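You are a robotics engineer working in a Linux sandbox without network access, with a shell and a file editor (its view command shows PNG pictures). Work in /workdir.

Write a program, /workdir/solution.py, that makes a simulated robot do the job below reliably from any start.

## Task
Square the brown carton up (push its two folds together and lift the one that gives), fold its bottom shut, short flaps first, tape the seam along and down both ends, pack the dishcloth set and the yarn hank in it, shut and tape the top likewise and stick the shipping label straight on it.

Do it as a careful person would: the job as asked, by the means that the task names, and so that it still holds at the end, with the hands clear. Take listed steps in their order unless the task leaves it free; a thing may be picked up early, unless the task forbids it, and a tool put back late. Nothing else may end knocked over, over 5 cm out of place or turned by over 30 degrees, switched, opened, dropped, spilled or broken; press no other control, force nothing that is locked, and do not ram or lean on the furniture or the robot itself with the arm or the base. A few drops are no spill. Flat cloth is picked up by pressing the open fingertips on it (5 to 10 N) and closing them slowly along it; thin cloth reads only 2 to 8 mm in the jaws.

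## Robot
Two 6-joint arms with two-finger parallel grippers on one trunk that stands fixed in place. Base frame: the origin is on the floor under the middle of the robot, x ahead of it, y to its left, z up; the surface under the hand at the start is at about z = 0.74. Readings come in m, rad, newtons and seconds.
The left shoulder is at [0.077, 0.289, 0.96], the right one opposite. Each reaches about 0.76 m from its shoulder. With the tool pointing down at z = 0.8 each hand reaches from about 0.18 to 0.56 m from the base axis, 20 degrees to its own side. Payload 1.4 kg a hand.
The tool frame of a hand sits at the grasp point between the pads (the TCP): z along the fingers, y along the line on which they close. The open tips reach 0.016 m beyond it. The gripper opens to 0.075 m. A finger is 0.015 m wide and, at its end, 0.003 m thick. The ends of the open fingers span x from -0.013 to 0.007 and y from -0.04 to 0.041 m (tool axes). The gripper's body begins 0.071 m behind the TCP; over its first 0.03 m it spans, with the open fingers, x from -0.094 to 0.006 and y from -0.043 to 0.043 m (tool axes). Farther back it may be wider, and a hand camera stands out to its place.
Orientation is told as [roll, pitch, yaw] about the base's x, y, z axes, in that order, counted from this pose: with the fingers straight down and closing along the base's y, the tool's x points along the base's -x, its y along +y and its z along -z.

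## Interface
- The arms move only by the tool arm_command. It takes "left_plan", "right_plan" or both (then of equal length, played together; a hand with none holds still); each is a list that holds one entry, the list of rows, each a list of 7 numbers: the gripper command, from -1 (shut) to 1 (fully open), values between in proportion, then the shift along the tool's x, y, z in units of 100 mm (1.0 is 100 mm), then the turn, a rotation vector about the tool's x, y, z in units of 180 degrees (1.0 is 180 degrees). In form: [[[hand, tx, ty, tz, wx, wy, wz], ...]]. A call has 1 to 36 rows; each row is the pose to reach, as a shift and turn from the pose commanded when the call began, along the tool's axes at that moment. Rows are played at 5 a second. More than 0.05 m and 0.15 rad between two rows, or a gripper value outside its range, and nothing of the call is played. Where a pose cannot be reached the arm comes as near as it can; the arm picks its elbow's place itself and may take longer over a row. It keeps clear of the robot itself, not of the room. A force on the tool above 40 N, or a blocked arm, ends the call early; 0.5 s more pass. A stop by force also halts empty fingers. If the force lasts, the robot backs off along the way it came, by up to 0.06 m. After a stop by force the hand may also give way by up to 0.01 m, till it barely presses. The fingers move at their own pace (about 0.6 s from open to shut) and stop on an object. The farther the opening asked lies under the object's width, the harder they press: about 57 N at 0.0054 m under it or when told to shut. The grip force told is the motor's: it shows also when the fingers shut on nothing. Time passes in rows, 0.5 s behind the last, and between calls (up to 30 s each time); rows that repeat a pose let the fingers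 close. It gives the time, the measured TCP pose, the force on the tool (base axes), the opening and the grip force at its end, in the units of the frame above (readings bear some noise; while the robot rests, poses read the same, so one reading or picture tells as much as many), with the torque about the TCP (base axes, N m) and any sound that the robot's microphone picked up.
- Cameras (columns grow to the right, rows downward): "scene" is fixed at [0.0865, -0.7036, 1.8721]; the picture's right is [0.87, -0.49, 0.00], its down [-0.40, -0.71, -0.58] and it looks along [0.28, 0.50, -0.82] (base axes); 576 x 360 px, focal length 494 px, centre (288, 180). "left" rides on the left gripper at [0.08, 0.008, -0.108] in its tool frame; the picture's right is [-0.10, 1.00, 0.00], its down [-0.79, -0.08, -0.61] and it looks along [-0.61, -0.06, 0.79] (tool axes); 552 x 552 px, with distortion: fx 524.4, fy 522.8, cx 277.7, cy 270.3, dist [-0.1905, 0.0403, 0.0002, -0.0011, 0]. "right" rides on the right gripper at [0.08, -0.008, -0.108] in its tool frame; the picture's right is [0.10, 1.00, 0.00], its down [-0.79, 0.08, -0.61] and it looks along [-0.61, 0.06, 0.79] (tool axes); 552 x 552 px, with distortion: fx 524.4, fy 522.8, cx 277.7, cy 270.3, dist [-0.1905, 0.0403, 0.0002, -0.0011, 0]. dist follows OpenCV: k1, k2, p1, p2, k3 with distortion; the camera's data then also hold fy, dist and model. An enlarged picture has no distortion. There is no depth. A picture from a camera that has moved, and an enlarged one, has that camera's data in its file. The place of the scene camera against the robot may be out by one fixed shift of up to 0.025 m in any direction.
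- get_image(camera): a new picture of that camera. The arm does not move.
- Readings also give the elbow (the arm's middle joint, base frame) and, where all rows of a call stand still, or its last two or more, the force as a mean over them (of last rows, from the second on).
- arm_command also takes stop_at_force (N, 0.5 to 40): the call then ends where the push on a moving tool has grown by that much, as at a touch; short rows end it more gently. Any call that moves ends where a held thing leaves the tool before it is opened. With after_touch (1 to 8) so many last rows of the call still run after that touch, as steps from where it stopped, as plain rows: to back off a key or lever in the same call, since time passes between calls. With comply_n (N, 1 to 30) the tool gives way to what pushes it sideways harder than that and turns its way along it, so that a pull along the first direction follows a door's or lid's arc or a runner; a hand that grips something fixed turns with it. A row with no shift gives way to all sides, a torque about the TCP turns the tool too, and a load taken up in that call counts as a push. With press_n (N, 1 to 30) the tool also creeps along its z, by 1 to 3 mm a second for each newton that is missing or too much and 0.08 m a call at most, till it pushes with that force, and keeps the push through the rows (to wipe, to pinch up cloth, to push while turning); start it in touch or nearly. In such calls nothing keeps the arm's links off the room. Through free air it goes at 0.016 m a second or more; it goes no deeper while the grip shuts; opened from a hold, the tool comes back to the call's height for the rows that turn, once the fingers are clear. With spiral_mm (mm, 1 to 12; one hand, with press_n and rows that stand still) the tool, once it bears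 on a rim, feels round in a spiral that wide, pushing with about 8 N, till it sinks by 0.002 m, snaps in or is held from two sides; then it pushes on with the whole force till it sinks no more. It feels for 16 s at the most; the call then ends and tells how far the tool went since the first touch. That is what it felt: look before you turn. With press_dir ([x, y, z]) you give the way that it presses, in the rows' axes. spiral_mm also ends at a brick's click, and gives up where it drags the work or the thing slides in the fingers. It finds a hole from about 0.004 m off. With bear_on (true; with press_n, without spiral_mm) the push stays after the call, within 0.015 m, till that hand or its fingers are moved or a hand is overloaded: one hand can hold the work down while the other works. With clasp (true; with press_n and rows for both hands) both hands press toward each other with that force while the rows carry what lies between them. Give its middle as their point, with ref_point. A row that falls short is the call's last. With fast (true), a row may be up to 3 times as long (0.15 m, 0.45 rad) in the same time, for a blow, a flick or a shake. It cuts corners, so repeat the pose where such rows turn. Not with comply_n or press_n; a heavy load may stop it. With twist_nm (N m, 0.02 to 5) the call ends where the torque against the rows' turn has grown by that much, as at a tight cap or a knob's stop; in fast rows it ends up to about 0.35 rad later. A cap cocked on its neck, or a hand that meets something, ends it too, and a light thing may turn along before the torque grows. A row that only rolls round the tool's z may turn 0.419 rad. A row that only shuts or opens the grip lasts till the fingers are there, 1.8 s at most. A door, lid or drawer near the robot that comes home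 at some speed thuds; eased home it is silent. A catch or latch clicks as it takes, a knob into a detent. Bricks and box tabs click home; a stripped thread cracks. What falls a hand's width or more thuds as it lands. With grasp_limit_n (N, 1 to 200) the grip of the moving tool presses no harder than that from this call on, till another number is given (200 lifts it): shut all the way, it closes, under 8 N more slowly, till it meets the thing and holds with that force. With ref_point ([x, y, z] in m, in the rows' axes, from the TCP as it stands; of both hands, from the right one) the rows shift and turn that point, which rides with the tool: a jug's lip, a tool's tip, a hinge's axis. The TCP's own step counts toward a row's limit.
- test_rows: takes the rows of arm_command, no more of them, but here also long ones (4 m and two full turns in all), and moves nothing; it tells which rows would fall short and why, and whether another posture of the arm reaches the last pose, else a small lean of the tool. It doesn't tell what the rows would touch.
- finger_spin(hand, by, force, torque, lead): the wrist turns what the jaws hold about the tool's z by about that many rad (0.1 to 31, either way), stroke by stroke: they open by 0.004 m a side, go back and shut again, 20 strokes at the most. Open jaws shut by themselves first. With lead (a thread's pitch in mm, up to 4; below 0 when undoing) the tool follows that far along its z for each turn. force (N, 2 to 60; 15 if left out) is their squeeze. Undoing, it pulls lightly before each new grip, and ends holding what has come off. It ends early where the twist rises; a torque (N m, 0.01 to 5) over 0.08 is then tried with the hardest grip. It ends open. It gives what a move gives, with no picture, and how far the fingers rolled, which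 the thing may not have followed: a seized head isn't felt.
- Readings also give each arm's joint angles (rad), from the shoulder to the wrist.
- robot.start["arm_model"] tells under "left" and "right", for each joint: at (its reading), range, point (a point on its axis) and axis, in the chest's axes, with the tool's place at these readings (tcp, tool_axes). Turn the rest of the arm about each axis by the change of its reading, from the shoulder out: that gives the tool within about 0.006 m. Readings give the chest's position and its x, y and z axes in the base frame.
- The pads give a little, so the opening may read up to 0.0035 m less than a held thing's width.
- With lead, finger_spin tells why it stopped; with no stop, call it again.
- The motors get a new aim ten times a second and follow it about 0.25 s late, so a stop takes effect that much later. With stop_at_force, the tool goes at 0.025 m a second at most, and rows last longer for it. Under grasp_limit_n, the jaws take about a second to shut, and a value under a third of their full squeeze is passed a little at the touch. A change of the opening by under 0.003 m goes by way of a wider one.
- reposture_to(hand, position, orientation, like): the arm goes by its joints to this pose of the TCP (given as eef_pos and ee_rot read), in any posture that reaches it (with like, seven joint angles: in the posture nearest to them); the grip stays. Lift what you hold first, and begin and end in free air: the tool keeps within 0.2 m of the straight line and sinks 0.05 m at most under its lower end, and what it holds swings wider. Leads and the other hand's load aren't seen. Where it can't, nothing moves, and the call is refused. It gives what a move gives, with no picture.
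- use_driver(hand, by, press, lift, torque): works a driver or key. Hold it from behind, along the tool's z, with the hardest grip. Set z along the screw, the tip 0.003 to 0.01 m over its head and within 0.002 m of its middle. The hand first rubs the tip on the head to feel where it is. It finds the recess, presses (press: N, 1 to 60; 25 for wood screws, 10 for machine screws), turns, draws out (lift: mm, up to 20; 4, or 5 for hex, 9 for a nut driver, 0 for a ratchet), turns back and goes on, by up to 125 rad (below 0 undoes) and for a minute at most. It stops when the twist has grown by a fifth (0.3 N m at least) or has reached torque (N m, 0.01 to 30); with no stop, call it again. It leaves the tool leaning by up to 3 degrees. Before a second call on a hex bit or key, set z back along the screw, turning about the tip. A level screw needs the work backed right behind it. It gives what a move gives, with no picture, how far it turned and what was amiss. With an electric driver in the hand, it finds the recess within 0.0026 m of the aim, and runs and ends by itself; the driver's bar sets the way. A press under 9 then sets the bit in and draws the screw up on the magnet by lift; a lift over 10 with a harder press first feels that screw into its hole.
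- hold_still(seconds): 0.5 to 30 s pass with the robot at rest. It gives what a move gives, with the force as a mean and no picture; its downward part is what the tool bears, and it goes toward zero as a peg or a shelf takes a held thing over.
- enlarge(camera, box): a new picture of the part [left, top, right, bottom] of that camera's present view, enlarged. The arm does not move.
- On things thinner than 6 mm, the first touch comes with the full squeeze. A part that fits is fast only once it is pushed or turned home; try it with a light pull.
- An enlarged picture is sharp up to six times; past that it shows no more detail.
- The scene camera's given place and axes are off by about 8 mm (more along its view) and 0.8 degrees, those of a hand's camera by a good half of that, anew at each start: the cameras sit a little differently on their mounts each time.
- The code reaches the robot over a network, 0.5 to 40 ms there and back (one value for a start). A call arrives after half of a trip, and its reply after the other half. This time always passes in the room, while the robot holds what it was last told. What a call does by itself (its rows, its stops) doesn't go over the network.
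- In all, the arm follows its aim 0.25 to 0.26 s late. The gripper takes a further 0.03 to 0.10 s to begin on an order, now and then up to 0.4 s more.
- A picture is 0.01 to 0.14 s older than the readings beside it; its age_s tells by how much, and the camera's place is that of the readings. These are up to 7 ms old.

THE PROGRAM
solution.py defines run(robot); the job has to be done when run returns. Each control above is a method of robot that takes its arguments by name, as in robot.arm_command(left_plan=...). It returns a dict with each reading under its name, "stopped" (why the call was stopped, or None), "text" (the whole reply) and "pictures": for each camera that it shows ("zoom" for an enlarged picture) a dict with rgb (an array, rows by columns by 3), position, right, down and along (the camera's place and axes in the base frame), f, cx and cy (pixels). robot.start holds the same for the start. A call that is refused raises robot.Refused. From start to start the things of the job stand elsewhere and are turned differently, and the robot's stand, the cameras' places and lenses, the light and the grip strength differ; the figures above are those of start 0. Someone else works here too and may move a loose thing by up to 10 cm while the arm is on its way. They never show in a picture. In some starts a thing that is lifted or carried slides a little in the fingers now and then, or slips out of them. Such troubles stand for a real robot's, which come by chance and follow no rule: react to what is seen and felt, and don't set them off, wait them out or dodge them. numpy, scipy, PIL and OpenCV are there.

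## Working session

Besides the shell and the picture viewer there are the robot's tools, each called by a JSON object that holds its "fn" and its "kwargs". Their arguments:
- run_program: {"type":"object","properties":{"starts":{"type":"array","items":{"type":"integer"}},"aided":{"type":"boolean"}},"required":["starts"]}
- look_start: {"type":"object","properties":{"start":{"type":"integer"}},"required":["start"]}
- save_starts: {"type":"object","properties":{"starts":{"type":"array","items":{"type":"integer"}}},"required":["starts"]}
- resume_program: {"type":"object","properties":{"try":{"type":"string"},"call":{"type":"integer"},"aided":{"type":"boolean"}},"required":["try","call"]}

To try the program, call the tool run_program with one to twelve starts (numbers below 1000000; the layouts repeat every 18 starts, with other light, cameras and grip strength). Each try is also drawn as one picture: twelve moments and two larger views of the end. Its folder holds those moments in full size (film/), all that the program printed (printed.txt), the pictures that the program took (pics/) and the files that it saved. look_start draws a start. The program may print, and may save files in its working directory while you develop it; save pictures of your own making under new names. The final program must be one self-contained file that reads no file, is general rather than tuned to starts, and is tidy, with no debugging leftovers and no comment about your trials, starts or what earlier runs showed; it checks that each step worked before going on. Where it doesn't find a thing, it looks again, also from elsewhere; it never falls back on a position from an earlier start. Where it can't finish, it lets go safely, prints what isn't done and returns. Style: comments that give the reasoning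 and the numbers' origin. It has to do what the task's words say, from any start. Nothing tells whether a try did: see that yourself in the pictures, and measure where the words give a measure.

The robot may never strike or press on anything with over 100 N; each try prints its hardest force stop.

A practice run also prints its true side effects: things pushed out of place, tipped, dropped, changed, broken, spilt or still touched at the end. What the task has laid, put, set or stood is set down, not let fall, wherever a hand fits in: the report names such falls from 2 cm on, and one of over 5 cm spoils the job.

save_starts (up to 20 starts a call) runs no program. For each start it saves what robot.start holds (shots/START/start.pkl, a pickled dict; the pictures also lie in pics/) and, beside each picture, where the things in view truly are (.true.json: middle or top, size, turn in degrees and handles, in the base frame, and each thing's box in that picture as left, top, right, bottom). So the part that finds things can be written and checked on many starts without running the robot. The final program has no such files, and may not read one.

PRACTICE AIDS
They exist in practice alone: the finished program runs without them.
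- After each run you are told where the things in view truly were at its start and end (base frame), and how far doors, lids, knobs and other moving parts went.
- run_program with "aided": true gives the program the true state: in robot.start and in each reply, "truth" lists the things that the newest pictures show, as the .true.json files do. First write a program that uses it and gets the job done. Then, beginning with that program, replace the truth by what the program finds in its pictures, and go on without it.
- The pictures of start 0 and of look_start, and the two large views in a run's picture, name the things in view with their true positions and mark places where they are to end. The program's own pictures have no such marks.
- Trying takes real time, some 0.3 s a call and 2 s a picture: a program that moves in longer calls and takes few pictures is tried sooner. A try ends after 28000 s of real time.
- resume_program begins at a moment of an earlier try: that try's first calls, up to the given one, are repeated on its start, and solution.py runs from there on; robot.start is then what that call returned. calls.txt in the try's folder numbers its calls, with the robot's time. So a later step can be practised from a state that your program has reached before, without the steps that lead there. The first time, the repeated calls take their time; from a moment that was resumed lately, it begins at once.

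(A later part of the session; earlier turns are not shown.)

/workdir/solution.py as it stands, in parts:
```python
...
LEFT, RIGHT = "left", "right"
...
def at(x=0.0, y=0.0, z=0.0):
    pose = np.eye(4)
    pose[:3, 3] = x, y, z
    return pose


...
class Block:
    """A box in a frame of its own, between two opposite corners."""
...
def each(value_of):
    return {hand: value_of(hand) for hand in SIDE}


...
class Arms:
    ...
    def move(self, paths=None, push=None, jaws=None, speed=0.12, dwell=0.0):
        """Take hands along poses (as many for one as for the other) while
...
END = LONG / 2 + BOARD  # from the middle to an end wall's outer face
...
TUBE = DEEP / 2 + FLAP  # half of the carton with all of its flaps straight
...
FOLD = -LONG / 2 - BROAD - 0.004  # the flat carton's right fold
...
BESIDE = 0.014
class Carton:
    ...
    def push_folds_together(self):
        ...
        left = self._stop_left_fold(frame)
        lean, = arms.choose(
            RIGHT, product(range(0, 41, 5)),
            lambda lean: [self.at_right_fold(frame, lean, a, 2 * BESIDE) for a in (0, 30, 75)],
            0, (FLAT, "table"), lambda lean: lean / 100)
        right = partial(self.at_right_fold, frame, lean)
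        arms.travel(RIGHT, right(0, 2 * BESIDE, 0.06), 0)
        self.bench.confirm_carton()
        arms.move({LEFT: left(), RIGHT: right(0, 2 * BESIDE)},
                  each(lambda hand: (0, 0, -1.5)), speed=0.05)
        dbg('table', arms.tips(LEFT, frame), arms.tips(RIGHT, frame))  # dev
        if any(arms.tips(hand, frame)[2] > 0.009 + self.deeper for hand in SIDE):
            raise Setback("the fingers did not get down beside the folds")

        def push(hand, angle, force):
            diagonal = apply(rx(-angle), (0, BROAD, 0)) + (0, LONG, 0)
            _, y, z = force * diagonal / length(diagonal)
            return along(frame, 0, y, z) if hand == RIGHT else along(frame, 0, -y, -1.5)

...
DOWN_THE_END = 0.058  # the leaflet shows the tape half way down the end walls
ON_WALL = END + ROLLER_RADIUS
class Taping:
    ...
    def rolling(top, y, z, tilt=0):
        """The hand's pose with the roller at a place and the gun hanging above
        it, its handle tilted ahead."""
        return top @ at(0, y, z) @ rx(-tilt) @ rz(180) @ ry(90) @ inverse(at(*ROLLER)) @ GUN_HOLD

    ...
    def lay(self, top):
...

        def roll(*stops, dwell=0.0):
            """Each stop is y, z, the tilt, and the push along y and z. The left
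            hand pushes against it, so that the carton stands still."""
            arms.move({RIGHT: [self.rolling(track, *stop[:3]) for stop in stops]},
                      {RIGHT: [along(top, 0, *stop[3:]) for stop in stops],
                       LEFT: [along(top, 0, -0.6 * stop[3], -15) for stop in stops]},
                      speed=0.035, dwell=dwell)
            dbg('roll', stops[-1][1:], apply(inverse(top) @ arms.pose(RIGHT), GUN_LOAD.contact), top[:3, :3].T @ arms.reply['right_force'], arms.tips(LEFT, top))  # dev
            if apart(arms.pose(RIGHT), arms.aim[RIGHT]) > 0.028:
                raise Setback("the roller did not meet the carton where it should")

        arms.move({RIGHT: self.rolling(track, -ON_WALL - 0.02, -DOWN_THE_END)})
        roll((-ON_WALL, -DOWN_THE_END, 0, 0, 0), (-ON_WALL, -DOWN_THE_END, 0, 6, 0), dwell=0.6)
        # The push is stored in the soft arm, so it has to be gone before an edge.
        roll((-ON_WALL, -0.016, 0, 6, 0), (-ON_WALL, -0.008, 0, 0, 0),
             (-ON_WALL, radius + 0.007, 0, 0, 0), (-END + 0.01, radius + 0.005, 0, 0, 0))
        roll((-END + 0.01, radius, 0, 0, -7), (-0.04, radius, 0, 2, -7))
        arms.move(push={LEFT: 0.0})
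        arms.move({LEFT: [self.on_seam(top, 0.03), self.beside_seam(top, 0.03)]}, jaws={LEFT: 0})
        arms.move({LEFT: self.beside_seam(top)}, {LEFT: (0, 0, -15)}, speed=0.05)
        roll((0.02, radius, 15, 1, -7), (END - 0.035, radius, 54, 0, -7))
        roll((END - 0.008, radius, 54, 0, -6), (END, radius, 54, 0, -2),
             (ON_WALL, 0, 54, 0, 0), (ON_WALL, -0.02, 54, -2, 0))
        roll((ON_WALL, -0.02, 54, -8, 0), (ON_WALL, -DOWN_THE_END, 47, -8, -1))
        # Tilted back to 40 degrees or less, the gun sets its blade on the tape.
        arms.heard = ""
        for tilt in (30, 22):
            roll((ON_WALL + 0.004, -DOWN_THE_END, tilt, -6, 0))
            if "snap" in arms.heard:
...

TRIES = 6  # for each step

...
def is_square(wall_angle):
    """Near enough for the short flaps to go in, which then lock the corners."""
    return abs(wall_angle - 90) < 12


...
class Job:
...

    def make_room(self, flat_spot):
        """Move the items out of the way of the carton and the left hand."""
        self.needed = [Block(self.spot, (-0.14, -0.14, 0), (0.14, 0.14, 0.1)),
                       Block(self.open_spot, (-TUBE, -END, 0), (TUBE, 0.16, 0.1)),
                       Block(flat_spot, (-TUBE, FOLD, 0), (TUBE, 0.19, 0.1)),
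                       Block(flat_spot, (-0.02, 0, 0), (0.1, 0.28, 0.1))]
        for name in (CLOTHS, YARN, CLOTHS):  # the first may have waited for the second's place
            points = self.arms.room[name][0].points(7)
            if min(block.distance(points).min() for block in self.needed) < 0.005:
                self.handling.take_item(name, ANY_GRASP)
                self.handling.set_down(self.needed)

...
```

```bash
cd /workdir && grep " W \|seam\|inhand\|carton (" runs/094_start130/out.txt | cut -c1-170; for f in runs/08[3-6]*/out.txt runs/093*/out.txt; do echo -n "$(echo $f | cut -d/ -f2) "; grep "roll (0.012, 0, 2\|seam " $f | sed 's/.*seam \(\S*\) \(\S*\).*/ | s \1 r \2/; s/.*-7) \[ *\(\S*\) *\(\S*\) *\(\S*\) *\] \[ *\(\S*\) *\(\S*\) *\(\S*\) *\].*/x \1 F \4 \6/' | tr '\n' ' '; echo; done | cut -c1-150
```

```text
[219] carton (0.42, 0.047, -0.9) noted [] iou 0.970 T mid(.418,.045,.866,-0.3) fw[.342,.047,.866]-90 t90 wall 89 b[88,88,51,50] t[1,-,2,0]
[232] carton (0.444, 0.01, 56.9) noted [] iou 0.975 T fw[.4,-0.056,.866]-33 t90 wall 90 b[87,87,50,50] t[1,-,1,1]
[243] inhand tape gun 0.022 [95. 18. 28.] [ 2.  0. 28.] 
[247] seam -0.002 -0.002 0.3664
[254] W [  -4. -118.   14.] F [ 2.3 -2.4 -3.7] true x -9 -5 -> 0 q [ 0.22  0.41  1.28  0.19  0.8  -0.22] armgap 0.164 None
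[256] W [ -6. -99.  14.] F [ 1.9 -1.8 -3.6] true x -9 -6 -> -2 q [ 0.25  0.36  1.35  0.17  0.82 -0.21] armgap 0.146 None
[258] W [   1. -100.   16.] F [ 2.  -2.4  4.4] true x -10 -5 -> 1 q [ 0.27  0.32  1.44  0.09  0.86 -0.21] armgap 0.146 rip
[260] W [  3. -56.  16.] F [ 1.5 -2.1  4.1] true x -8 -3 -> 5 q [ 0.33  0.24  1.54  0.06  0.89 -0.17] armgap 0.107 rip
[262] W [  3. -28.  16.] F [ 0.3 -1.7  3.8] true x -7 -3 -> 5 q [ 0.37  0.19  1.61  0.03  0.92 -0.14] armgap 0.083 rip
[267] W [  2. -13.  17.] F [ 1.9 -1.9  4.6] true x -9 -2 -> 8 q [ 0.46  0.11  1.7   0.01  1.02 -0.2 ] armgap 0.024 rip
[269] W [ 5.  1. 17.] F [ 1.6 -1.4  4. ] true x -9 -2 -> 7 q [ 0.55  0.04  1.78 -0.03  1.14 -0.24] armgap 0.013 rip
[271] W [ 5. 16. 18.] F [ 2.4 -1.4  4. ] true x -9 -2 -> 7 q [ 0.65 -0.02  1.85 -0.06  1.25 -0.3 ] armgap 0.008 rip
[273] W [ 5. 25. 18.] F [ 0.9 -1.7  4.5] true x -9 -3 -> 7 q [ 0.77 -0.06  1.92 -0.1   1.4  -0.38] armgap 0.011 None
[275] W [ 7. 31. 18.] F [ 1.9 -0.2  3.8] true x -11 -4 -> 6 q [ 0.89 -0.09  2.01 -0.19  1.55 -0.48] armgap 0.010 None
[277] W [ 6. 42. 18.] F [-0.2 -0.4  4.8] true x -11 -5 -> 5 q [ 1.02 -0.09  2.06 -0.26  1.7  -0.58] armgap 0.008 rip
[279] W [ 6. 49. 18.] F [ 1.1 -1.8  5.1] true x -9 -3 -> 5 q [ 1.15 -0.05  2.11 -0.36  1.86 -0.7 ] armgap 0.011 None
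[281] W [ 5. 52. 17.] F [ 0.5 -0.8  4. ] true x -8 -3 -> 4 q [ 1.17 -0.04  2.11 -0.37  1.88 -0.72] armgap 0.013 None
[283] W [ 2. 65. 17.] F [ 0.5 -1.3  4.1] true x -9 -5 -> 1 q [ 1.29  0.02  2.13 -0.45  2.02 -0.83] armgap 0.027 rip
[285] W [-1. 75. 17.] F [-0.9  0.   4.3] true x -10 -6 -> -1 q [ 1.35  0.07  2.14 -0.5   2.09 -0.9 ] armgap 0.025 rip
[287] W [ -5. 107.  14.] F [-0.4 -1.   0.3] true x -11 -8 -> -3 q [ 1.44  0.11  2.08 -0.47  2.18 -0.88] armgap 0.011 rip
083_start70  | s -0.003 r -0.005 x 0.001 F 2.182 4.2  | s -0.004 r -0.008 x 0.005 F 0.982 3.9 
083_start86  | s 0.0 r -0.007 x 0.004 F 0.178 1.4  | s -0.003 r -0.007 x 0.003 F 0.569 1.9 
083_start87  | s -0.003 r -0.003 x -0. F 1.624 3.2  | s -0.005 r 0.008 x -0.014 F -0.016 1.9 
083_start88  | s -0.003 r -0.004 x 0.001 F 2.303 4.4  | s -0.006 r -0.006 x 0.001 F 1.409 3.5 
083_start89  | s -0.003 r -0.006 x 0.006 F 1.146 3.4  | s -0.004 r -0.006 x 0.004 F 1.425 3.7 
083_start90  | s -0.001 r -0.004 x 0.004 F 2.561 4.6  | s 0.001 r -0.006 x 0.008 F 0.365 3.3 
083_start91  | s -0.002 r -0.004 x 0.003 F 0.605 4.7  | s -0.003 r -0.006 x 0.003 F 1.858 2.6 
083_start92  | s -0.003 r -0.006 x 0.003 F 2.835 5.5  | s -0.005 r 0.025  | s -0.006 r -0.006 x -0.003 F 1.766 1.7 
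083_start93  | s 0.001 r -0.001 x -0.001 F 0.223 4.3  | s 0.0 r 0.007 x -0.008 F 1.764 3.2 
083_start94  | s 0.0 r 0.003 x -0. F 1.334 4.2  | s -0.002 r 0.003 x -0.002 F -0.437 4.3 
083_start95  | s 0.0 r -0.007 x 0.006 F -0.085 2.1  | s 0 r -0.007 x 0.004 F 2.384 4.3  | s -0.001 r 0.0 x -0.003 F 2.364 2.6 
083_start96  | s -0.001 r -0.006 x 0.006 F 1.926 4.1  | s -0.002 r -0.007 x 0.006 F 1.536 4.3 
085_start1 
085_start13 
085_start15 
086_start1 
086_start11 
086_start13 
086_start15 
086_start9 
093_start122  | s -0.004 r -0.007 x 0. F 1.62 2.3  | s -0.007 r -0.011 x 0.004 F 1.538 4.9 
093_start125  | s -0.003 r -0.011 x 0.01 F 2.484 4.4  | s -0.004 r -0.007 x 0.005 F 1.71 3.9 
093_start126  | s -0.004 r -0.005 x 0.001 F 1.573 4.8  | s -0.005 r -0.006 x -0.001 F 1.381 2.4 
093_start128  | s 0.0 r -0.007 x 0.009 F 1.207 3.9  | s 0.0 r -0.007 x 0.008 F 1.524 2.9 
093_start129  | s 0.001 r -0.004 x 0.003 F 1.445 3.4  | s 0.001 r -0.003 x 0.002 F 0.129 2.9 
093_start130  | s 0.0 r -0.005 x 0.008 F 3.112 4.5  | s -0.003 r -0.003 x 0.003 F 0.445 4. 
```

```bash
cd /workdir && grep -h "force on the tool" runs/0[789]*/out.txt | sed 's/.*>\([a-z_]*\):[0-9]*>_run.*row [0-9]* (\([a-z]*\).*/\1 \2/' | sort | uniq -c; sed -n 1707,1710p runs/093_start130/solution.py; cat > /tmp/e.py <<'E'
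import sys; sys.path.insert(0,'/workdir'); from ed import *
sub(8,'''        def roll(*stops, dwell=0.0):''','''        def on_track(y, z, tilt):
            """Half way along, the arm gives by another 0.005 m (read from its joints)."""
            bow = 0.005 * max(1 - ((y - 0.01) / 0.09) ** 2, 0)
            return self.rolling(track @ at(-bow), y, z, tilt)

        def roll(*stops, dwell=0.0):''')
sub(8,"[self.rolling(track, *stop[:3]) for stop in stops]","[on_track(*stop[:3]) for stop in stops]")
sub(8,"arms.move({RIGHT: self.rolling(track, -ON_WALL - 0.02, -DOWN_THE_END)})","arms.move({RIGHT: on_track(-ON_WALL - 0.02, -DOWN_THE_END, 0)})")
sub(8,"roll((0.02, radius, 15, 1, -7),","roll((0.02, radius, 15, 1, -8),")
sub(7,'''        arms.move({LEFT: left(), RIGHT: right(0, 2 * BESIDE)},
                  each(lambda hand: (0, 0, -1.5)), speed=0.05)
''','''        # Upright fingers meet the table hard, so the last of the way is slow.
        arms.move({LEFT: left(0, 0.014), RIGHT: right(0, 2 * BESIDE, 0.014)}, speed=0.06)
        arms.move({LEFT: left(), RIGHT: right(0, 2 * BESIDE)},
                  each(lambda hand: (0, 0, -1.5)), speed=0.012)
''')
sub(9,'''    def make_room(self, flat_spot):
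        """Move the items out of the way of the carton and the left hand."""
        self.needed = [Block(self.spot, (-0.14, -0.14, 0), (0.14, 0.14, 0.1)),
                       Block(self.open_spot, (-TUBE, -END, 0), (TUBE, 0.16, 0.1)),
                       Block(flat_spot, (-TUBE, FOLD, 0), (TUBE, 0.19, 0.1)),
                       Block(flat_spot, (-0.02, 0, 0), (0.1, 0.28, 0.1))]
''','''    def make_room(self, flat_spot):
        """Move the items out of the way of the carton and the left hand."""
        self.needed = [Block(self.spot, (-0.14, -0.14, 0), (0.14, 0.14, 0.1)),
                       Block(self.open_spot, (-TUBE, -END, 0), (TUBE, 0.16, 0.1)),
                       Block(flat_spot, (-0.02, 0, 0), (0.1, 0.28, 0.1))]
        if not is_square(self.wall_angle):
            self.needed.append(Block(flat_spot, (-TUBE, FOLD, 0), (TUBE, 0.19, 0.1)))
''')
sub(9,"TRIES = 6","TRIES = 8")
E
python3 /tmp/e.py; python3 build.py
```

```text
      1 [219] SETBACK tape:2380>take_gun:1912>take:1415 stopped in row 9 (right hand): the force on the tool passed its limit at 40 N (the readings are from after the stop); the commanded pose is now the measured one T wall - b[-,-,-,-] t[-,-,-,-]
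      1 [271] SETBACK _lay_over:2028 stopped in row 1 (right hand): the force on the tool passed its limit at 40 N (the readings are from after the stop); the commanded pose is now the measured one T wall - b[-,-,-,-] t[-,-,-,-]
      1 [313] SETBACK _lay_over:2032 stopped in row 2 (right hand): the force on the tool passed its limit at 45 N (the readings are from after the stop); the commanded pose is now the measured one T wall - b[-,-,-,-] t[-,-,-,-]
      1 [366] SETBACK let_go:2343>right_gun:2009>take:1449 stopped in row 1 (right hand): the force on the tool passed its limit at 40 N (the readings are from after the stop); the commanded pose is now the measured one T wall - b[-,-,-,-] t[-,-,-,-]
      1 [410] SETBACK tape:2380>take_gun:1912>take:1415 stopped in row 9 (right hand): the force on the tool passed its limit at 40 N (the readings are from after the stop); the commanded pose is now the measured one T wall - b[-,-,-,-] t[-,-,-,-]
      2 _lay_over right
      3 _run right
      2 press_on left
      3 push_folds_together right
      3 take right
        arms.travel(RIGHT, right(0, 2 * BESIDE, 0.06), 0)
        self.bench.confirm_carton()
        arms.move({LEFT: left(), RIGHT: right(0, 2 * BESIDE)},
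                  each(lambda hand: (0, 0, -1.5)), speed=0.05)
UNKNOWN lastindex _play 498
UNKNOWN cost calibration 1061
```

{"fn": "run_program", "kwargs": {"starts": [126,130,113,132,133,134]}}

```text
start 126: the program ran to its end; ended at 1170 s after 530 calls; force stops 0; side effects: none; picture: runs/095_start126/film.png
truly, at the start (base frame, m): brown carton middle [0.488, -0.075, 0.742], turned -70.0 degrees; dishcloth set middle [0.402, 0.171, 0.765], turned -100.0 degrees; brown carton inside top [0.446, -0.09, 0.818], turned -70.0 degrees; yarn hank middle [0.6, 0.201, 0.766], turned -78.0 degrees; shipping label middle [0.603, -0.386, 0.815], turned -78.0 degrees; brown carton back bottom flap middle [0.454, -0.246, 0.751], turned to 0.0 degrees (shut 90.0, open 0.0); brown carton front bottom flap middle [0.404, -0.104, 0.742], turned to 0.0 degrees (shut 90.0, open 0.0); brown carton left bottom flap middle [0.396, -0.07, 0.748], turned to 0.0 degrees (shut 90.0, open 0.0); brown carton right bottom flap middle [0.47, -0.277, 0.744], turned to -0.0 degrees (shut 90.0, open 0.0); brown carton back wall middle [0.538, -0.216, 0.751], turned to 178.0 degrees (shut 90.0, open 0.0); brown carton left wall middle [0.476, -0.042, 0.748], turned to 2.0 degrees (shut 90.0, open 0.0); brown carton back top flap middle [0.622, -0.186, 0.751], turned to 0.0 degrees (shut 90.0, open 0.0); brown carton front top flap middle [0.571, -0.045, 0.742], turned to 0.0 degrees (shut 90.0, open 0.0); brown carton left top flap middle [0.556, -0.013, 0.748], turned to 0.0 degrees (shut 90.0, open 0.0); label feeder middle [0.629, -0.38, 0.777], turned -78.0 degrees; red tape gun middle [0.419, -0.508, 0.769], turned -74.0 degrees
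truly, at the end (base frame, m): brown carton middle [0.496, -0.053, 0.792], turned -119.0 degrees; dishcloth set middle [0.387, -0.006, 0.772], turned 62.0 degrees; shipping label middle [0.405, 0.005, 0.845], turned -27.0 degrees; brown carton back top flap middle [0.395, 0.003, 0.843], turned to 90.1 degrees (shut 90.0, open 0.0); brown carton left top flap middle [0.465, 0.049, 0.839], turned to 89.8 degrees (shut 90.0, open 0.0); brown carton back wall middle [0.362, 0.022, 0.792], turned to 90.1 degrees (shut 90.0, open 0.0); brown carton front top flap middle [0.463, -0.035, 0.843], turned to 90.1 degrees (shut 90.0, open 0.0); brown carton left wall middle [0.483, 0.082, 0.792], turned to 89.9 degrees (shut 90.0, open 0.0); brown carton right top flap middle [0.393, -0.08, 0.839], turned to 89.8 degrees (shut 90.0, open 0.0); brown carton right wall middle [0.374, -0.113, 0.792], turned to 89.9 degrees (shut 90.0, open 0.0); brown carton right bottom flap middle [0.393, -0.08, 0.745], turned to 89.7 degrees (shut 90.0, open 0.0); red tape gun middle [0.413, -0.519, 0.769], turned -79.0 degrees
truly, parts that move: brown carton back bottom flap turns from 90 (shut) to 0 (open) degrees: 0 at the start, 0 to 90.3 on the way, 90 at the end; brown carton front bottom flap turns from 90 (shut) to 0 (open) degrees: 0 at the start, 0 to 90.3 on the way, 90 at the end; brown carton left bottom flap turns from 90 (shut) to 0 (open) degrees: 0 at the start, 0 to 114.9 on the way, 89.7 at the end; brown carton right bottom flap turns from 90 (shut) to 0 (open) degrees: -0 at the start, -0 to 110.6 on the way, 89.7 at the end; brown carton back wall turns from 90 (shut) to 0 (open) degrees: 178 at the start, 45 to 178 on the way, 90.1 at the end; brown carton left wall turns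 from 90 (shut) to 0 (open) degrees: 2 at the start, 2 to 135 on the way, 89.9 at the end; brown carton back top flap turns from 90 (shut) to 0 (open) degrees: 0 at the start, -0.6 to 90.3 on the way, 90.1 at the end; brown carton front top flap turns from 90 (shut) to 0 (open) degrees: 0 at the start, -2.7 to 90.3 on the way, 90.1 at the end

start 130: the program ran to its end; ended at 1130 s after 499 calls; force stops 0; side effects: none; picture: runs/095_start130/film.png
truly, at the start (base frame, m): brown carton middle [0.463, 0.165, 0.742], turned -90.0 degrees; dishcloth set middle [0.412, 0.483, 0.765], turned -130.0 degrees; brown carton inside top [0.418, 0.165, 0.818], turned -90.0 degrees; yarn hank middle [0.565, 0.487, 0.766], turned -111.0 degrees; shipping label middle [0.588, -0.26, 0.815], turned -90.0 degrees; brown carton back bottom flap middle [0.374, 0.015, 0.751], turned to 0.0 degrees (shut 90.0, open 0.0); brown carton back wall middle [0.463, 0.015, 0.751], turned to 178.0 degrees (shut 90.0, open 0.0); brown carton front bottom flap middle [0.374, 0.165, 0.742], turned to 0.0 degrees (shut 90.0, open 0.0); brown carton left bottom flap middle [0.378, 0.2, 0.748], turned to 0.0 degrees (shut 90.0, open 0.0); brown carton left wall middle [0.463, 0.2, 0.748], turned to 2.0 degrees (shut 90.0, open 0.0); brown carton back top flap middle [0.552, 0.015, 0.751], turned to 0.0 degrees (shut 90.0, open 0.0); red tape gun middle [0.397, -0.284, 0.769], turned -80.0 degrees; brown carton front top flap middle [0.552, 0.165, 0.742], turned to 0.0 degrees (shut 90.0, open 0.0); brown carton left top flap middle [0.548, 0.2, 0.748], turned to 0.0 degrees (shut 90.0, open 0.0)
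truly, at the end (base frame, m): brown carton middle [0.518, 0.017, 0.792], turned -89.0 degrees; shipping label middle [0.418, 0.009, 0.845], turned 0.0 degrees; brown carton left top flap middle [0.44, 0.089, 0.839], turned to 89.9 degrees (shut 90.0, open 0.0); brown carton back top flap middle [0.403, 0.014, 0.843], turned to 90.2 degrees (shut 90.0, open 0.0); brown carton left wall middle [0.439, 0.127, 0.792], turned to 89.9 degrees (shut 90.0, open 0.0); brown carton front top flap middle [0.48, 0.016, 0.843], turned to 90.1 degrees (shut 90.0, open 0.0); brown carton back wall middle [0.365, 0.014, 0.792], turned to 90.1 degrees (shut 90.0, open 0.0); brown carton right top flap middle [0.443, -0.059, 0.839], turned to 89.9 degrees (shut 90.0, open 0.0); red tape gun middle [0.396, -0.287, 0.769], turned -80.0 degrees; brown carton right wall middle [0.444, -0.097, 0.792], turned to 89.9 degrees (shut 90.0, open 0.0)
truly, parts that move: brown carton back bottom flap turns from 90 (shut) to 0 (open) degrees: 0 at the start, 0 to 90.3 on the way, 90 at the end; brown carton back wall turns from 90 (shut) to 0 (open) degrees: 178 at the start, 45 to 178 on the way, 90.1 at the end; brown carton front bottom flap turns from 90 (shut) to 0 (open) degrees: 0 at the start, 0 to 90.3 on the way, 90 at the end; brown carton left bottom flap turns from 90 (shut) to 0 (open) degrees: 0 at the start, 0 to 115.9 on the way, 89.7 at the end; brown carton left wall turns from 90 (shut) to 0 (open) degrees: 2 at the start, 2 to 135 on the way, 89.9 at the end; brown carton back top flap turns from 90 (shut) to 0 (open) degrees: 0 at the start, -3.4 to 90.3 on the way, 90.2 at the end; brown carton front top flap turns from 90 (shut) to 0 (open) degrees: 0 at the start, -2.9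 to 90.3 on the way, 90.1 at the end; brown carton left top flap turns from 90 (shut) to 0 (open) degrees: 0 at the start, 0 to 116.5 on the way, 89.9 at the end

start 113: the program ran to its end; ended at 1209 s after 550 calls; force stops 0; side effects: none; picture: runs/095_start113/film.png
truly, at the start (base frame, m): brown carton middle [0.413, 0.165, 0.742], turned -90.0 degrees; dishcloth set middle [0.332, 0.506, 0.765], turned -108.0 degrees; brown carton inside top [0.368, 0.165, 0.818], turned -90.0 degrees; yarn hank middle [0.62, 0.214, 0.766], turned 124.0 degrees; shipping label middle [0.538, -0.26, 0.815], turned -90.0 degrees; brown carton back bottom flap middle [0.324, 0.015, 0.751], turned to 0.0 degrees (shut 90.0, open 0.0); brown carton back wall middle [0.413, 0.015, 0.751], turned to 178.0 degrees (shut 90.0, open 0.0); brown carton front bottom flap middle [0.324, 0.165, 0.742], turned to 0.0 degrees (shut 90.0, open 0.0); brown carton left bottom flap middle [0.328, 0.2, 0.748], turned to 0.0 degrees (shut 90.0, open 0.0); brown carton left wall middle [0.413, 0.2, 0.748], turned to 2.0 degrees (shut 90.0, open 0.0); brown carton back top flap middle [0.502, 0.015, 0.751], turned to 0.0 degrees (shut 90.0, open 0.0); brown carton left top flap middle [0.498, 0.2, 0.748], turned to 0.0 degrees (shut 90.0, open 0.0); brown carton front top flap middle [0.502, 0.165, 0.742], turned to 0.0 degrees (shut 90.0, open 0.0); red tape gun middle [0.347, -0.284, 0.769], turned -80.0 degrees; label feeder middle [0.564, -0.26, 0.777], turned -90.0 degrees
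truly, at the end (base frame, m): brown carton middle [0.499, -0.015, 0.792], turned -93.0 degrees; dishcloth set middle [0.381, -0.014, 0.772], turned 88.0 degrees; shipping label middle [0.397, -0.011, 0.845], turned -3.0 degrees; brown carton right top flap middle [0.418, -0.084, 0.839], turned to 89.9 degrees (shut 90.0, open 0.0); brown carton right wall middle [0.416, -0.122, 0.792], turned to 89.9 degrees (shut 90.0, open 0.0); brown carton back top flap middle [0.384, -0.009, 0.843], turned to 90.2 degrees (shut 90.0, open 0.0); brown carton front top flap middle [0.461, -0.013, 0.843], turned to 90.2 degrees (shut 90.0, open 0.0); brown carton back wall middle [0.346, -0.007, 0.792], turned to 90.1 degrees (shut 90.0, open 0.0); brown carton left top flap middle [0.426, 0.063, 0.839], turned to 89.9 degrees (shut 90.0, open 0.0); red tape gun middle [0.343, -0.287, 0.769], turned -81.0 degrees; label feeder middle [0.565, -0.26, 0.777], turned -90.0 degrees; brown carton left wall middle [0.428, 0.101, 0.792], turned to 89.9 degrees (shut 90.0, open 0.0)
truly, parts that move: brown carton back bottom flap turns from 90 (shut) to 0 (open) degrees: 0 at the start, 0 to 90.3 on the way, 90 at the end; brown carton back wall turns from 90 (shut) to 0 (open) degrees: 178 at the start, 45 to 178 on the way, 90.1 at the end; brown carton front bottom flap turns from 90 (shut) to 0 (open) degrees: 0 at the start, 0 to 90.3 on the way, 90 at the end; brown carton left bottom flap turns from 90 (shut) to 0 (open) degrees: 0 at the start, 0 to 118.5 on the way, 89.7 at the end; brown carton left wall turns from 90 (shut) to 0 (open) degrees: 2 at the start, 2 to 135 on the way, 89.9 at the end; brown carton back top flap turns from 90 (shut) to 0 (open) degrees: 0 at the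 start, -1.5 to 90.3 on the way, 90.2 at the end; brown carton left top flap turns from 90 (shut) to 0 (open) degrees: 0 at the start, -1.4 to 120.5 on the way, 89.9 at the end; brown carton front top flap turns from 90 (shut) to 0 (open) degrees: 0 at the start, -3.6 to 90.3 on the way, 90.2 at the end
Setback: the tape had a gap, and another strip has been laid

start 132: the program ran to its end; ended at 1112 s after 502 calls; force stops 0; side effects: none; picture: runs/095_start132/film.png
truly, at the start (base frame, m): brown carton middle [0.408, 0.019, 0.742], turned -84.0 degrees; dishcloth set middle [0.344, 0.26, 0.765], turned -115.0 degrees; brown carton inside top [0.364, 0.014, 0.818], turned -84.0 degrees; yarn hank middle [0.472, 0.362, 0.766], turned -97.0 degrees; shipping label middle [0.444, -0.37, 0.815], turned -82.0 degrees; brown carton left wall middle [0.405, 0.054, 0.748], turned to 2.0 degrees (shut 90.0, open 0.0); brown carton left bottom flap middle [0.32, 0.045, 0.748], turned to 0.0 degrees (shut 90.0, open 0.0); brown carton back bottom flap middle [0.336, -0.139, 0.751], turned to 0.0 degrees (shut 90.0, open 0.0); brown carton left top flap middle [0.489, 0.063, 0.748], turned to 0.0 degrees (shut 90.0, open 0.0); brown carton front bottom flap middle [0.32, 0.01, 0.742], turned to 0.0 degrees (shut 90.0, open 0.0); brown carton right bottom flap middle [0.344, -0.174, 0.744], turned to -0.0 degrees (shut 90.0, open 0.0); brown carton front top flap middle [0.497, 0.029, 0.742], turned to 0.0 degrees (shut 90.0, open 0.0); brown carton back wall middle [0.424, -0.13, 0.751], turned to 178.0 degrees (shut 90.0, open 0.0); brown carton right wall middle [0.428, -0.165, 0.744], turned to 2.0 degrees (shut 90.0, open 0.0);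 brown carton back top flap middle [0.513, -0.12, 0.751], turned to 0.0 degrees (shut 90.0, open 0.0); brown carton right top flap middle [0.513, -0.156, 0.744], turned to -0.0 degrees (shut 90.0, open 0.0)
truly, at the end (base frame, m): brown carton middle [0.496, -0.019, 0.792], turned -93.0 degrees; shipping label middle [0.397, -0.019, 0.845], turned -5.0 degrees; brown carton right top flap middle [0.415, -0.088, 0.839], turned to 89.9 degrees (shut 90.0, open 0.0); brown carton back top flap middle [0.381, -0.013, 0.843], turned to 90.2 degrees (shut 90.0, open 0.0); brown carton left top flap middle [0.424, 0.059, 0.839], turned to 89.9 degrees (shut 90.0, open 0.0); brown carton front top flap middle [0.458, -0.017, 0.843], turned to 90.1 degrees (shut 90.0, open 0.0); brown carton right wall middle [0.413, -0.126, 0.792], turned to 89.9 degrees (shut 90.0, open 0.0); brown carton left wall middle [0.426, 0.097, 0.792], turned to 89.9 degrees (shut 90.0, open 0.0); brown carton back wall middle [0.343, -0.01, 0.792], turned to 90.1 degrees (shut 90.0, open 0.0); label feeder middle [0.47, -0.366, 0.777], turned -82.0 degrees; red tape gun middle [0.289, -0.424, 0.769], turned -79.0 degrees
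truly, parts that move: brown carton left wall turns from 90 (shut) to 0 (open) degrees: 2 at the start, 2 to 135 on the way, 89.9 at the end; brown carton left bottom flap turns from 90 (shut) to 0 (open) degrees: 0 at the start, 0 to 117 on the way, 89.7 at the end; brown carton back bottom flap turns from 90 (shut) to 0 (open) degrees: 0 at the start, 0 to 90.3 on the way, 90 at the end; brown carton left top flap turns from 90 (shut) to 0 (open) degrees: 0 at the start, -1.5 to 117.9 on the way, 89.9 at the end; brown carton front bottom flap turns from 90 (shut) to 0 (open) degrees: 0 at the start, 0 to 90.3 on the way, 90 at the end; brown carton right bottom flap turns from 90 (shut) to 0 (open) degrees: -0 at the start, -0 to 109.6 on the way, 89.7 at the end; brown carton front top flap turns from 90 (shut) to 0 (open) degrees: 0 at the start, -3.9 to 90.3 on the way, 90.1 at the end; brown carton back wall turns from 90 (shut) to 0 (open) degrees: 178 at the start, 45 to 178 on the way, 90.1 at the end

start 133: the program ran to its end; ended at 1211 s after 545 calls; force stops 0; side effects: none; picture: runs/095_start133/film.png
truly, at the start (base frame, m): brown carton middle [0.452, 0.047, 0.742], turned -98.0 degrees; dishcloth set middle [0.335, 0.306, 0.765], turned 99.0 degrees; brown carton inside top [0.408, 0.053, 0.819], turned -98.0 degrees; yarn hank middle [0.547, 0.298, 0.766], turned -123.0 degrees; shipping label middle [0.554, -0.344, 0.815], turned -73.0 degrees; brown carton left bottom flap middle [0.373, 0.094, 0.749], turned to 0.0 degrees (shut 90.0, open 0.0); brown carton back bottom flap middle [0.343, -0.088, 0.751], turned to 0.0 degrees (shut 90.0, open 0.0); brown carton front bottom flap middle [0.364, 0.06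, 0.742], turned to 0.0 degrees (shut 90.0, open 0.0); brown carton left wall middle [0.457, 0.082, 0.749], turned to 2.0 degrees (shut 90.0, open 0.0); brown carton back wall middle [0.431, -0.101, 0.751], turned to 178.0 degrees (shut 90.0, open 0.0); brown carton left top flap middle [0.541, 0.07, 0.749], turned to 0.0 degrees (shut 90.0, open 0.0); brown carton front top flap middle [0.54, 0.035, 0.742], turned to 0.0 degrees (shut 90.0, open 0.0); brown carton back top flap middle [0.519, -0.114, 0.751], turned to 0.0 degrees (shut 90.0, open 0.0); red tape gun middle [0.41, -0.351, 0.769], turned -89.0 degrees
truly, at the end (base frame, m): brown carton middle [0.501, -0.019, 0.792], turned -92.0 degrees; shipping label middle [0.401, -0.018, 0.845], turned -3.0 degrees; brown carton left top flap middle [0.426, 0.057, 0.839], turned to 89.9 degrees (shut 90.0, open 0.0); brown carton back top flap middle [0.385, -0.016, 0.843], turned to 90.2 degrees (shut 90.0, open 0.0); brown carton left wall middle [0.427, 0.095, 0.792], turned to 89.8 degrees (shut 90.0, open 0.0); brown carton front top flap middle [0.462, -0.018, 0.843], turned to 90.2 degrees (shut 90.0, open 0.0); brown carton back wall middle [0.347, -0.015, 0.792], turned to 90.2 degrees (shut 90.0, open 0.0); brown carton right top flap middle [0.422, -0.091, 0.839], turned to 89.9 degrees (shut 90.0, open 0.0); red tape gun middle [0.408, -0.351, 0.769], turned -91.0 degrees; brown carton right wall middle [0.42, -0.129, 0.792], turned to 89.8 degrees (shut 90.0, open 0.0)
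truly, parts that move: brown carton left bottom flap turns from 90 (shut) to 0 (open) degrees: 0 at the start, 0 to 115.3 on the way, 89.7 at the end; brown carton back bottom flap turns from 90 (shut) to 0 (open) degrees: 0 at the start, 0 to 90.3 on the way, 90 at the end; brown carton front bottom flap turns from 90 (shut) to 0 (open) degrees: 0 at the start, -0.1 to 90.3 on the way, 90 at the end; brown carton left wall turns from 90 (shut) to 0 (open) degrees: 2 at the start, 2 to 135 on the way, 89.8 at the end; brown carton back wall turns from 90 (shut) to 0 (open) degrees: 178 at the start, 45 to 178 on the way, 90.2 at the end; brown carton left top flap turns from 90 (shut) to 0 (open) degrees: 0 at the start, 0 to 117.8 on the way, 89.9 at the end; brown carton front top flap turns from 90 (shut) to 0 (open) degrees: 0 at the start, -3.2 to 90.3 on the way, 90.2 at the end; brown carton back top flap turns from 90 (shut) to 0 (open) degrees: 0 at the start, -1.6 to 90.3 on the way, 90.2 at the end
Setback: stopped in row 9 (left hand): the held thing left the tool; the commanded pose is now the measured one

start 134: the program ran to its end; ended at 1218 s after 529 calls; force stops 0; side effects: none; picture: runs/095_start134/film.png
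truly, at the start (base frame, m): brown carton middle [0.404, 0.011, 0.742], turned -95.0 degrees; dishcloth set middle [0.371, 0.301, 0.765], turned 106.0 degrees; brown carton inside top [0.359, 0.015, 0.818], turned -95.0 degrees; yarn hank middle [0.545, 0.319, 0.766], turned 142.0 degrees; shipping label middle [0.522, -0.42, 0.815], turned -108.0 degrees; brown carton back bottom flap middle [0.302, -0.13, 0.751], turned to 0.0 degrees (shut 90.0, open 0.0); brown carton back wall middle [0.39, -0.138, 0.751], turned to 178.0 degrees (shut 90.0, open 0.0); brown carton front bottom flap middle [0.315, 0.019, 0.742], turned to 0.0 degrees (shut 90.0, open 0.0); brown carton left bottom flap middle [0.322, 0.054, 0.748], turned to 0.0 degrees (shut 90.0, open 0.0); brown carton left wall middle [0.407, 0.046, 0.748], turned to 2.0 degrees (shut 90.0, open 0.0); brown carton back top flap middle [0.479, -0.146, 0.751], turned to 0.0 degrees (shut 90.0, open 0.0); brown carton front top flap middle [0.492, 0.003, 0.742], turned to 0.0 degrees (shut 90.0, open 0.0); brown carton left top flap middle [0.491, 0.039, 0.748], turned to 0.0 degrees (shut 90.0, open 0.0); carton leaflet middle [0.732, -0.107, 0.873], turned -90.0 degrees; pattern card middle [0.788, 0.31, 0.88], turned -90.0 degrees; label feeder middle [0.547, -0.428, 0.777], turned -108.0 degrees
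truly, at the end (base frame, m): brown carton middle [0.497, -0.056, 0.792], turned -120.0 degrees; dishcloth set middle [0.391, -0.005, 0.772], turned 60.0 degrees; shipping label middle [0.409, -0.008, 0.845], turned -29.0 degrees; brown carton back top flap middle [0.396, 0.001, 0.843], turned to 90.1 degrees (shut 90.0, open 0.0); brown carton left top flap middle [0.467, 0.046, 0.839], turned to 89.8 degrees (shut 90.0, open 0.0); brown carton back wall middle [0.363, 0.019, 0.792], turned to 90.2 degrees (shut 90.0, open 0.0); brown carton left wall middle [0.485, 0.079, 0.792], turned to 89.8 degrees (shut 90.0, open 0.0); brown carton front top flap middle [0.464, -0.037, 0.843], turned to 90.1 degrees (shut 90.0, open 0.0); brown carton right top flap middle [0.394, -0.083, 0.839], turned to 89.8 degrees (shut 90.0, open 0.0); brown carton right wall middle [0.375, -0.116, 0.792], turned to 89.8 degrees (shut 90.0, open 0.0)
truly, parts that move: brown carton back bottom flap turns from 90 (shut) to 0 (open) degrees: 0 at the start, 0 to 90.3 on the way, 90 at the end; brown carton back wall turns from 90 (shut) to 0 (open) degrees: 178 at the start, 45 to 178 on the way, 90.2 at the end; brown carton front bottom flap turns from 90 (shut) to 0 (open) degrees: 0 at the start, 0 to 90.3 on the way, 90 at the end; brown carton left bottom flap turns from 90 (shut) to 0 (open) degrees: 0 at the start, 0 to 115.7 on the way, 89.7 at the end; brown carton left wall turns from 90 (shut) to 0 (open) degrees: 2 at the start, 2 to 135 on the way, 89.8 at the end; brown carton back top flap turns from 90 (shut) to 0 (open) degrees: 0 at the start, -2.7 to 90.3 on the way, 90.1 at the end; brown carton front top flap turns from 90 (shut) to 0 (open) degrees: 0 at the start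, -3.6 to 90.3 on the way, 90.1 at the end; brown carton left top flap turns from 90 (shut) to 0 (open) degrees: 0 at the start, 0 to 116 on the way, 89.8 at the end
```

```bash
cd /workdir; grep -h "DONE\|FAILED" runs/095*/out.txt | cut -c1-60; grep "seam\| roll (\| tape left\| tape right\|SETBACK\|snap" runs/095_start113/out.txt | cut -c1-140; ls runs/095_start113/dbg*tape.jpg runs/095_start113/dbg*gun.jpg; for f in runs/095*/out.txt; do grep "roll (0.012, 0, 2\|seam " $f | sed 's/.*seam \(\S*\) \(\S*\).*/ | s \1 r \2/; s/.*-7) \[ *\(\S*\) *\(\S*\) *\(\S*\) *\] \[ *\(\S*\) *\(\S*\) *\(\S*\) *\].*/x \1 F \4 \6/' | tr '\n' ' '; echo; done
```

```text
[550] == DONE t 1208.4 T wall - b[-,-,-,-] t[-,-,-,-]
[530] == DONE t 1169.8 T wall - b[-,-,-,-] t[-,-,-,-]
[499] == DONE t 1129.8 T wall - b[-,-,-,-] t[-,-,-,-]
[502] == DONE t 1111.8 T wall - b[-,-,-,-] t[-,-,-,-]
[545] == DONE t 1210.6 T wall - b[-,-,-,-] t[-,-,-,-]
[529] == DONE t 1217.8 T wall - b[-,-,-,-] t[-,-,-,-]
[229] seam -0.003 -0.013 0.3268
[231] roll (-0.058, 0, 6, 0) [ 0.005 -0.129 -0.059] [ 0.255 -8.705 -3.4  ] [-0.004  0.067  0.008]
[232] roll (0.017, 0, 0, 0) [ 0.004 -0.098  0.012] [ 2.788 -3.167 -2.5  ] [-0.005  0.066  0.008]
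[233] roll (0.012, 0, 2, -7) [ 0.009 -0.028  0.015] [ 0.246 -2.044  4.1  ] [-0.005  0.066  0.007]
[238] !! attempt:2324>tape:2471>lay:2099>roll:2082>_run:433>_run:422 heard snap, rip
[238] roll (0.012, 54, 0, -7) [0.005 0.072 0.022] [ 0.115 -1.522  4.   ] [0.055 0.026 0.006]
[239] roll (-0.02, 54, -2, 0) [ 0.004  0.121 -0.018] [ 0.76   1.167 -3.4  ] [0.055 0.026 0.006]
[240] roll (-0.058, 47, -8, -1) [ 0.011  0.123 -0.057] [ 0.848  8.887 -3.1  ] [0.055 0.026 0.006]
[241] !! attempt:2324>tape:2471>lay:2106>roll:2082>_run:422 heard snap
[241] roll (-0.058, 30, -6, 0) [ 0.016  0.124 -0.045] [-0.509  6.669 -3.5  ] [0.055 0.025 0.006]
[242] roll (-0.055, 38, 0, 0) [ 0.006  0.148 -0.055] [-1.084 -1.402 -4.4  ] [0.055 0.026 0.006]
[270] tape left [0.485 0.225 0.006 0.082 0.119 0.101]
[272] tape left [0.003]
[298] seam 0 -0.009 0.0257
[300] roll (-0.058, 0, 6, 0) [ 0.006 -0.135 -0.058] [ 0.19  -8.069 -3.6  ] [-0.005  0.076  0.007]
[301] roll (0.017, 0, 0, 0) [ 0.003 -0.098  0.012] [ 2.279 -2.186 -3.2  ] [-0.005  0.075  0.008]
[302] roll (0.012, 0, 2, -7) [ 0.006 -0.022  0.012] [ 1.52  -2.844  4.4  ] [-0.005  0.075  0.008]
[307] roll (0.012, 54, 0, -7) [0.005 0.071 0.02 ] [-1.22  -2.086  4.3  ] [0.056 0.025 0.006]
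[308] roll (-0.02, 54, -2, 0) [-0.002  0.116 -0.018] [ 0.456  0.567 -2.4  ] [0.055 0.025 0.006]
[309] roll (-0.058, 47, -8, -1) [ 0.005  0.116 -0.057] [ 1.612  8.117 -4.   ] [0.056 0.025 0.006]
[310] !! attempt:2324>check_tape:2477>tape:2471>lay:2106>roll:2082>_run:422 heard snap
[310] roll (-0.058, 30, -6, 0) [ 0.009  0.119 -0.05 ] [-0.723  6.223 -3.4  ] [0.056 0.025 0.006]
[311] roll (-0.055, 38, 0, 0) [ 0.004  0.147 -0.056] [-0.826 -0.217 -3.1  ] [0.055 0.025 0.006]
[322] SETBACK check_tape:2479 the tape had a gap, and another strip has been laid T wall - b[-,-,-,-] t[-,-,-,-]
[342] tape left [0.476 0.306 0.265 0.209 0.121 0.113]
[344] tape right [0.608 0.559 0.609 0.649 0.665 0.696]
[475] seam -0.004 -0.006 0.4419
[477] roll (-0.058, 0, 6, 0) [-0.001 -0.13  -0.06 ] [ 0.12  -7.741 -4.1  ] [-0.006  0.066  0.01 ]
[478] !! attempt:2324>tape:2471>lay:2093>roll:2082>_run:422 heard snap, rip
[478] roll (0.017, 0, 0, 0) [-0.004 -0.099  0.012] [ 2.019 -2.736 -3.5  ] [-0.005  0.065  0.01 ]
[479] roll (0.012, 0, 2, -7) [ 0.001 -0.026  0.015] [ 0.238 -0.322  2.6  ] [-0.005  0.065  0.009]
[484] roll (0.012, 54, 0, -7) [0.    0.074 0.022] [-1.109 -1.191  5.5  ] [0.055 0.027 0.006]
[485] roll (-0.02, 54, -2, 0) [-0.004  0.12  -0.02 ] [-0.289  1.402 -2.2  ] [0.055 0.026 0.006]
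[486] !! attempt:2324>tape:2471>lay:2102>roll:2082>_run:422 heard rip, snap, rip
[486] roll (-0.058, 47, -8, -1) [ 0.002  0.122 -0.056] [ 0.96   7.793 -3.4  ] [0.055 0.026 0.006]
[487] !! attempt:2324>tape:2471>lay:2106>roll:2082>_run:422 heard snap
[487] roll (-0.058, 30, -6, 0) [ 0.009  0.124 -0.046] [ 1.669  6.327 -4.1  ] [0.055 0.026 0.007]
[488] roll (-0.055, 38, 0, 0) [-0.     0.149 -0.056] [-2.686 -0.739 -3.4  ] [0.055 0.027 0.006]
[517] tape left [0.611 0.25  0.216 0.164 0.148 0.132]
[519] tape right [0.613 0.539 0.578 0.617 0.635 0.669]
runs/095_start113/dbg_100_find_tape.jpg
runs/095_start113/dbg_101_find_tape.jpg
runs/095_start113/dbg_223_find_tape.jpg
runs/095_start113/dbg_229_gun.jpg
runs/095_start113/dbg_253_find_tape.jpg
runs/095_start113/dbg_270_tape.jpg
runs/095_start113/dbg_272_tape.jpg
runs/095_start113/dbg_292_find_tape.jpg
runs/095_start113/dbg_298_gun.jpg
runs/095_start113/dbg_322_find_tape.jpg
runs/095_start113/dbg_342_tape.jpg
runs/095_start113/dbg_344_tape.jpg
runs/095_start113/dbg_469_find_tape.jpg
runs/095_start113/dbg_475_gun.jpg
runs/095_start113/dbg_499_find_tape.jpg
runs/095_start113/dbg_517_tape.jpg
runs/095_start113/dbg_519_tape.jpg
 | s -0.003 r -0.013 x 0.009 F 0.246 4.1  | s 0 r -0.009 x 0.006 F 1.52 4.4  | s -0.004 r -0.006 x 0.001 F 0.238 2.6 
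 | s -0.002 r -0.005 x -0.004 F 1.336 3.1  | s -0.006 r -0.005 x -0.004 F 0.753 2.4 
 | s -0.003 r -0.013 x 0.009 F 2.346 3.9  | s -0.004 r -0.01 x 0.006 F 1.215 3.5 
 | s -0.001 r -0.011 x 0.004 F 1.795 3.6  | s -0.003 r -0.009 x 0.001 F 1.309 2.7 
 | s 0.001 r 0.002 x -0.005 F 1.312 4.5  | s -0.001 r 0.006 x -0.013 F 1.413 3.3 
 | s -0.002 r -0.002 x -0.002 F 0.732 2.7  | s -0.006 r -0.005 x -0.005 F 0.718 3.1 
```

```bash
cd /workdir && python3 build.py final && wc solution.py && cp solution.py /tmp/solution_096.py && rm -rf /tmp/src_096 && cp -r src /tmp/src_096 && awk 'length>120' solution.py | wc -l && grep -n -i -E "dev\b|debug|dbg|truth|pickle|open\(|TODO|start [0-9]+|run [0-9]+|trial" solution.py | head -20; python3 -m pyflakes solution.py 2>&1 | head
```

```text
UNKNOWN start __init__ 311
UNKNOWN lastindex _play 498
UNKNOWN start __init__ 1083
UNKNOWN start __init__ 1087
  2484  14391 119476 solution.py
0
630:            trial = np.clip(waypoints + change, ROAM_LOW, ROAM_HIGH)
631:            rated = rate(trial)
633:                best, waypoints = rated, trial
python3.13: No module named pyflakes
```

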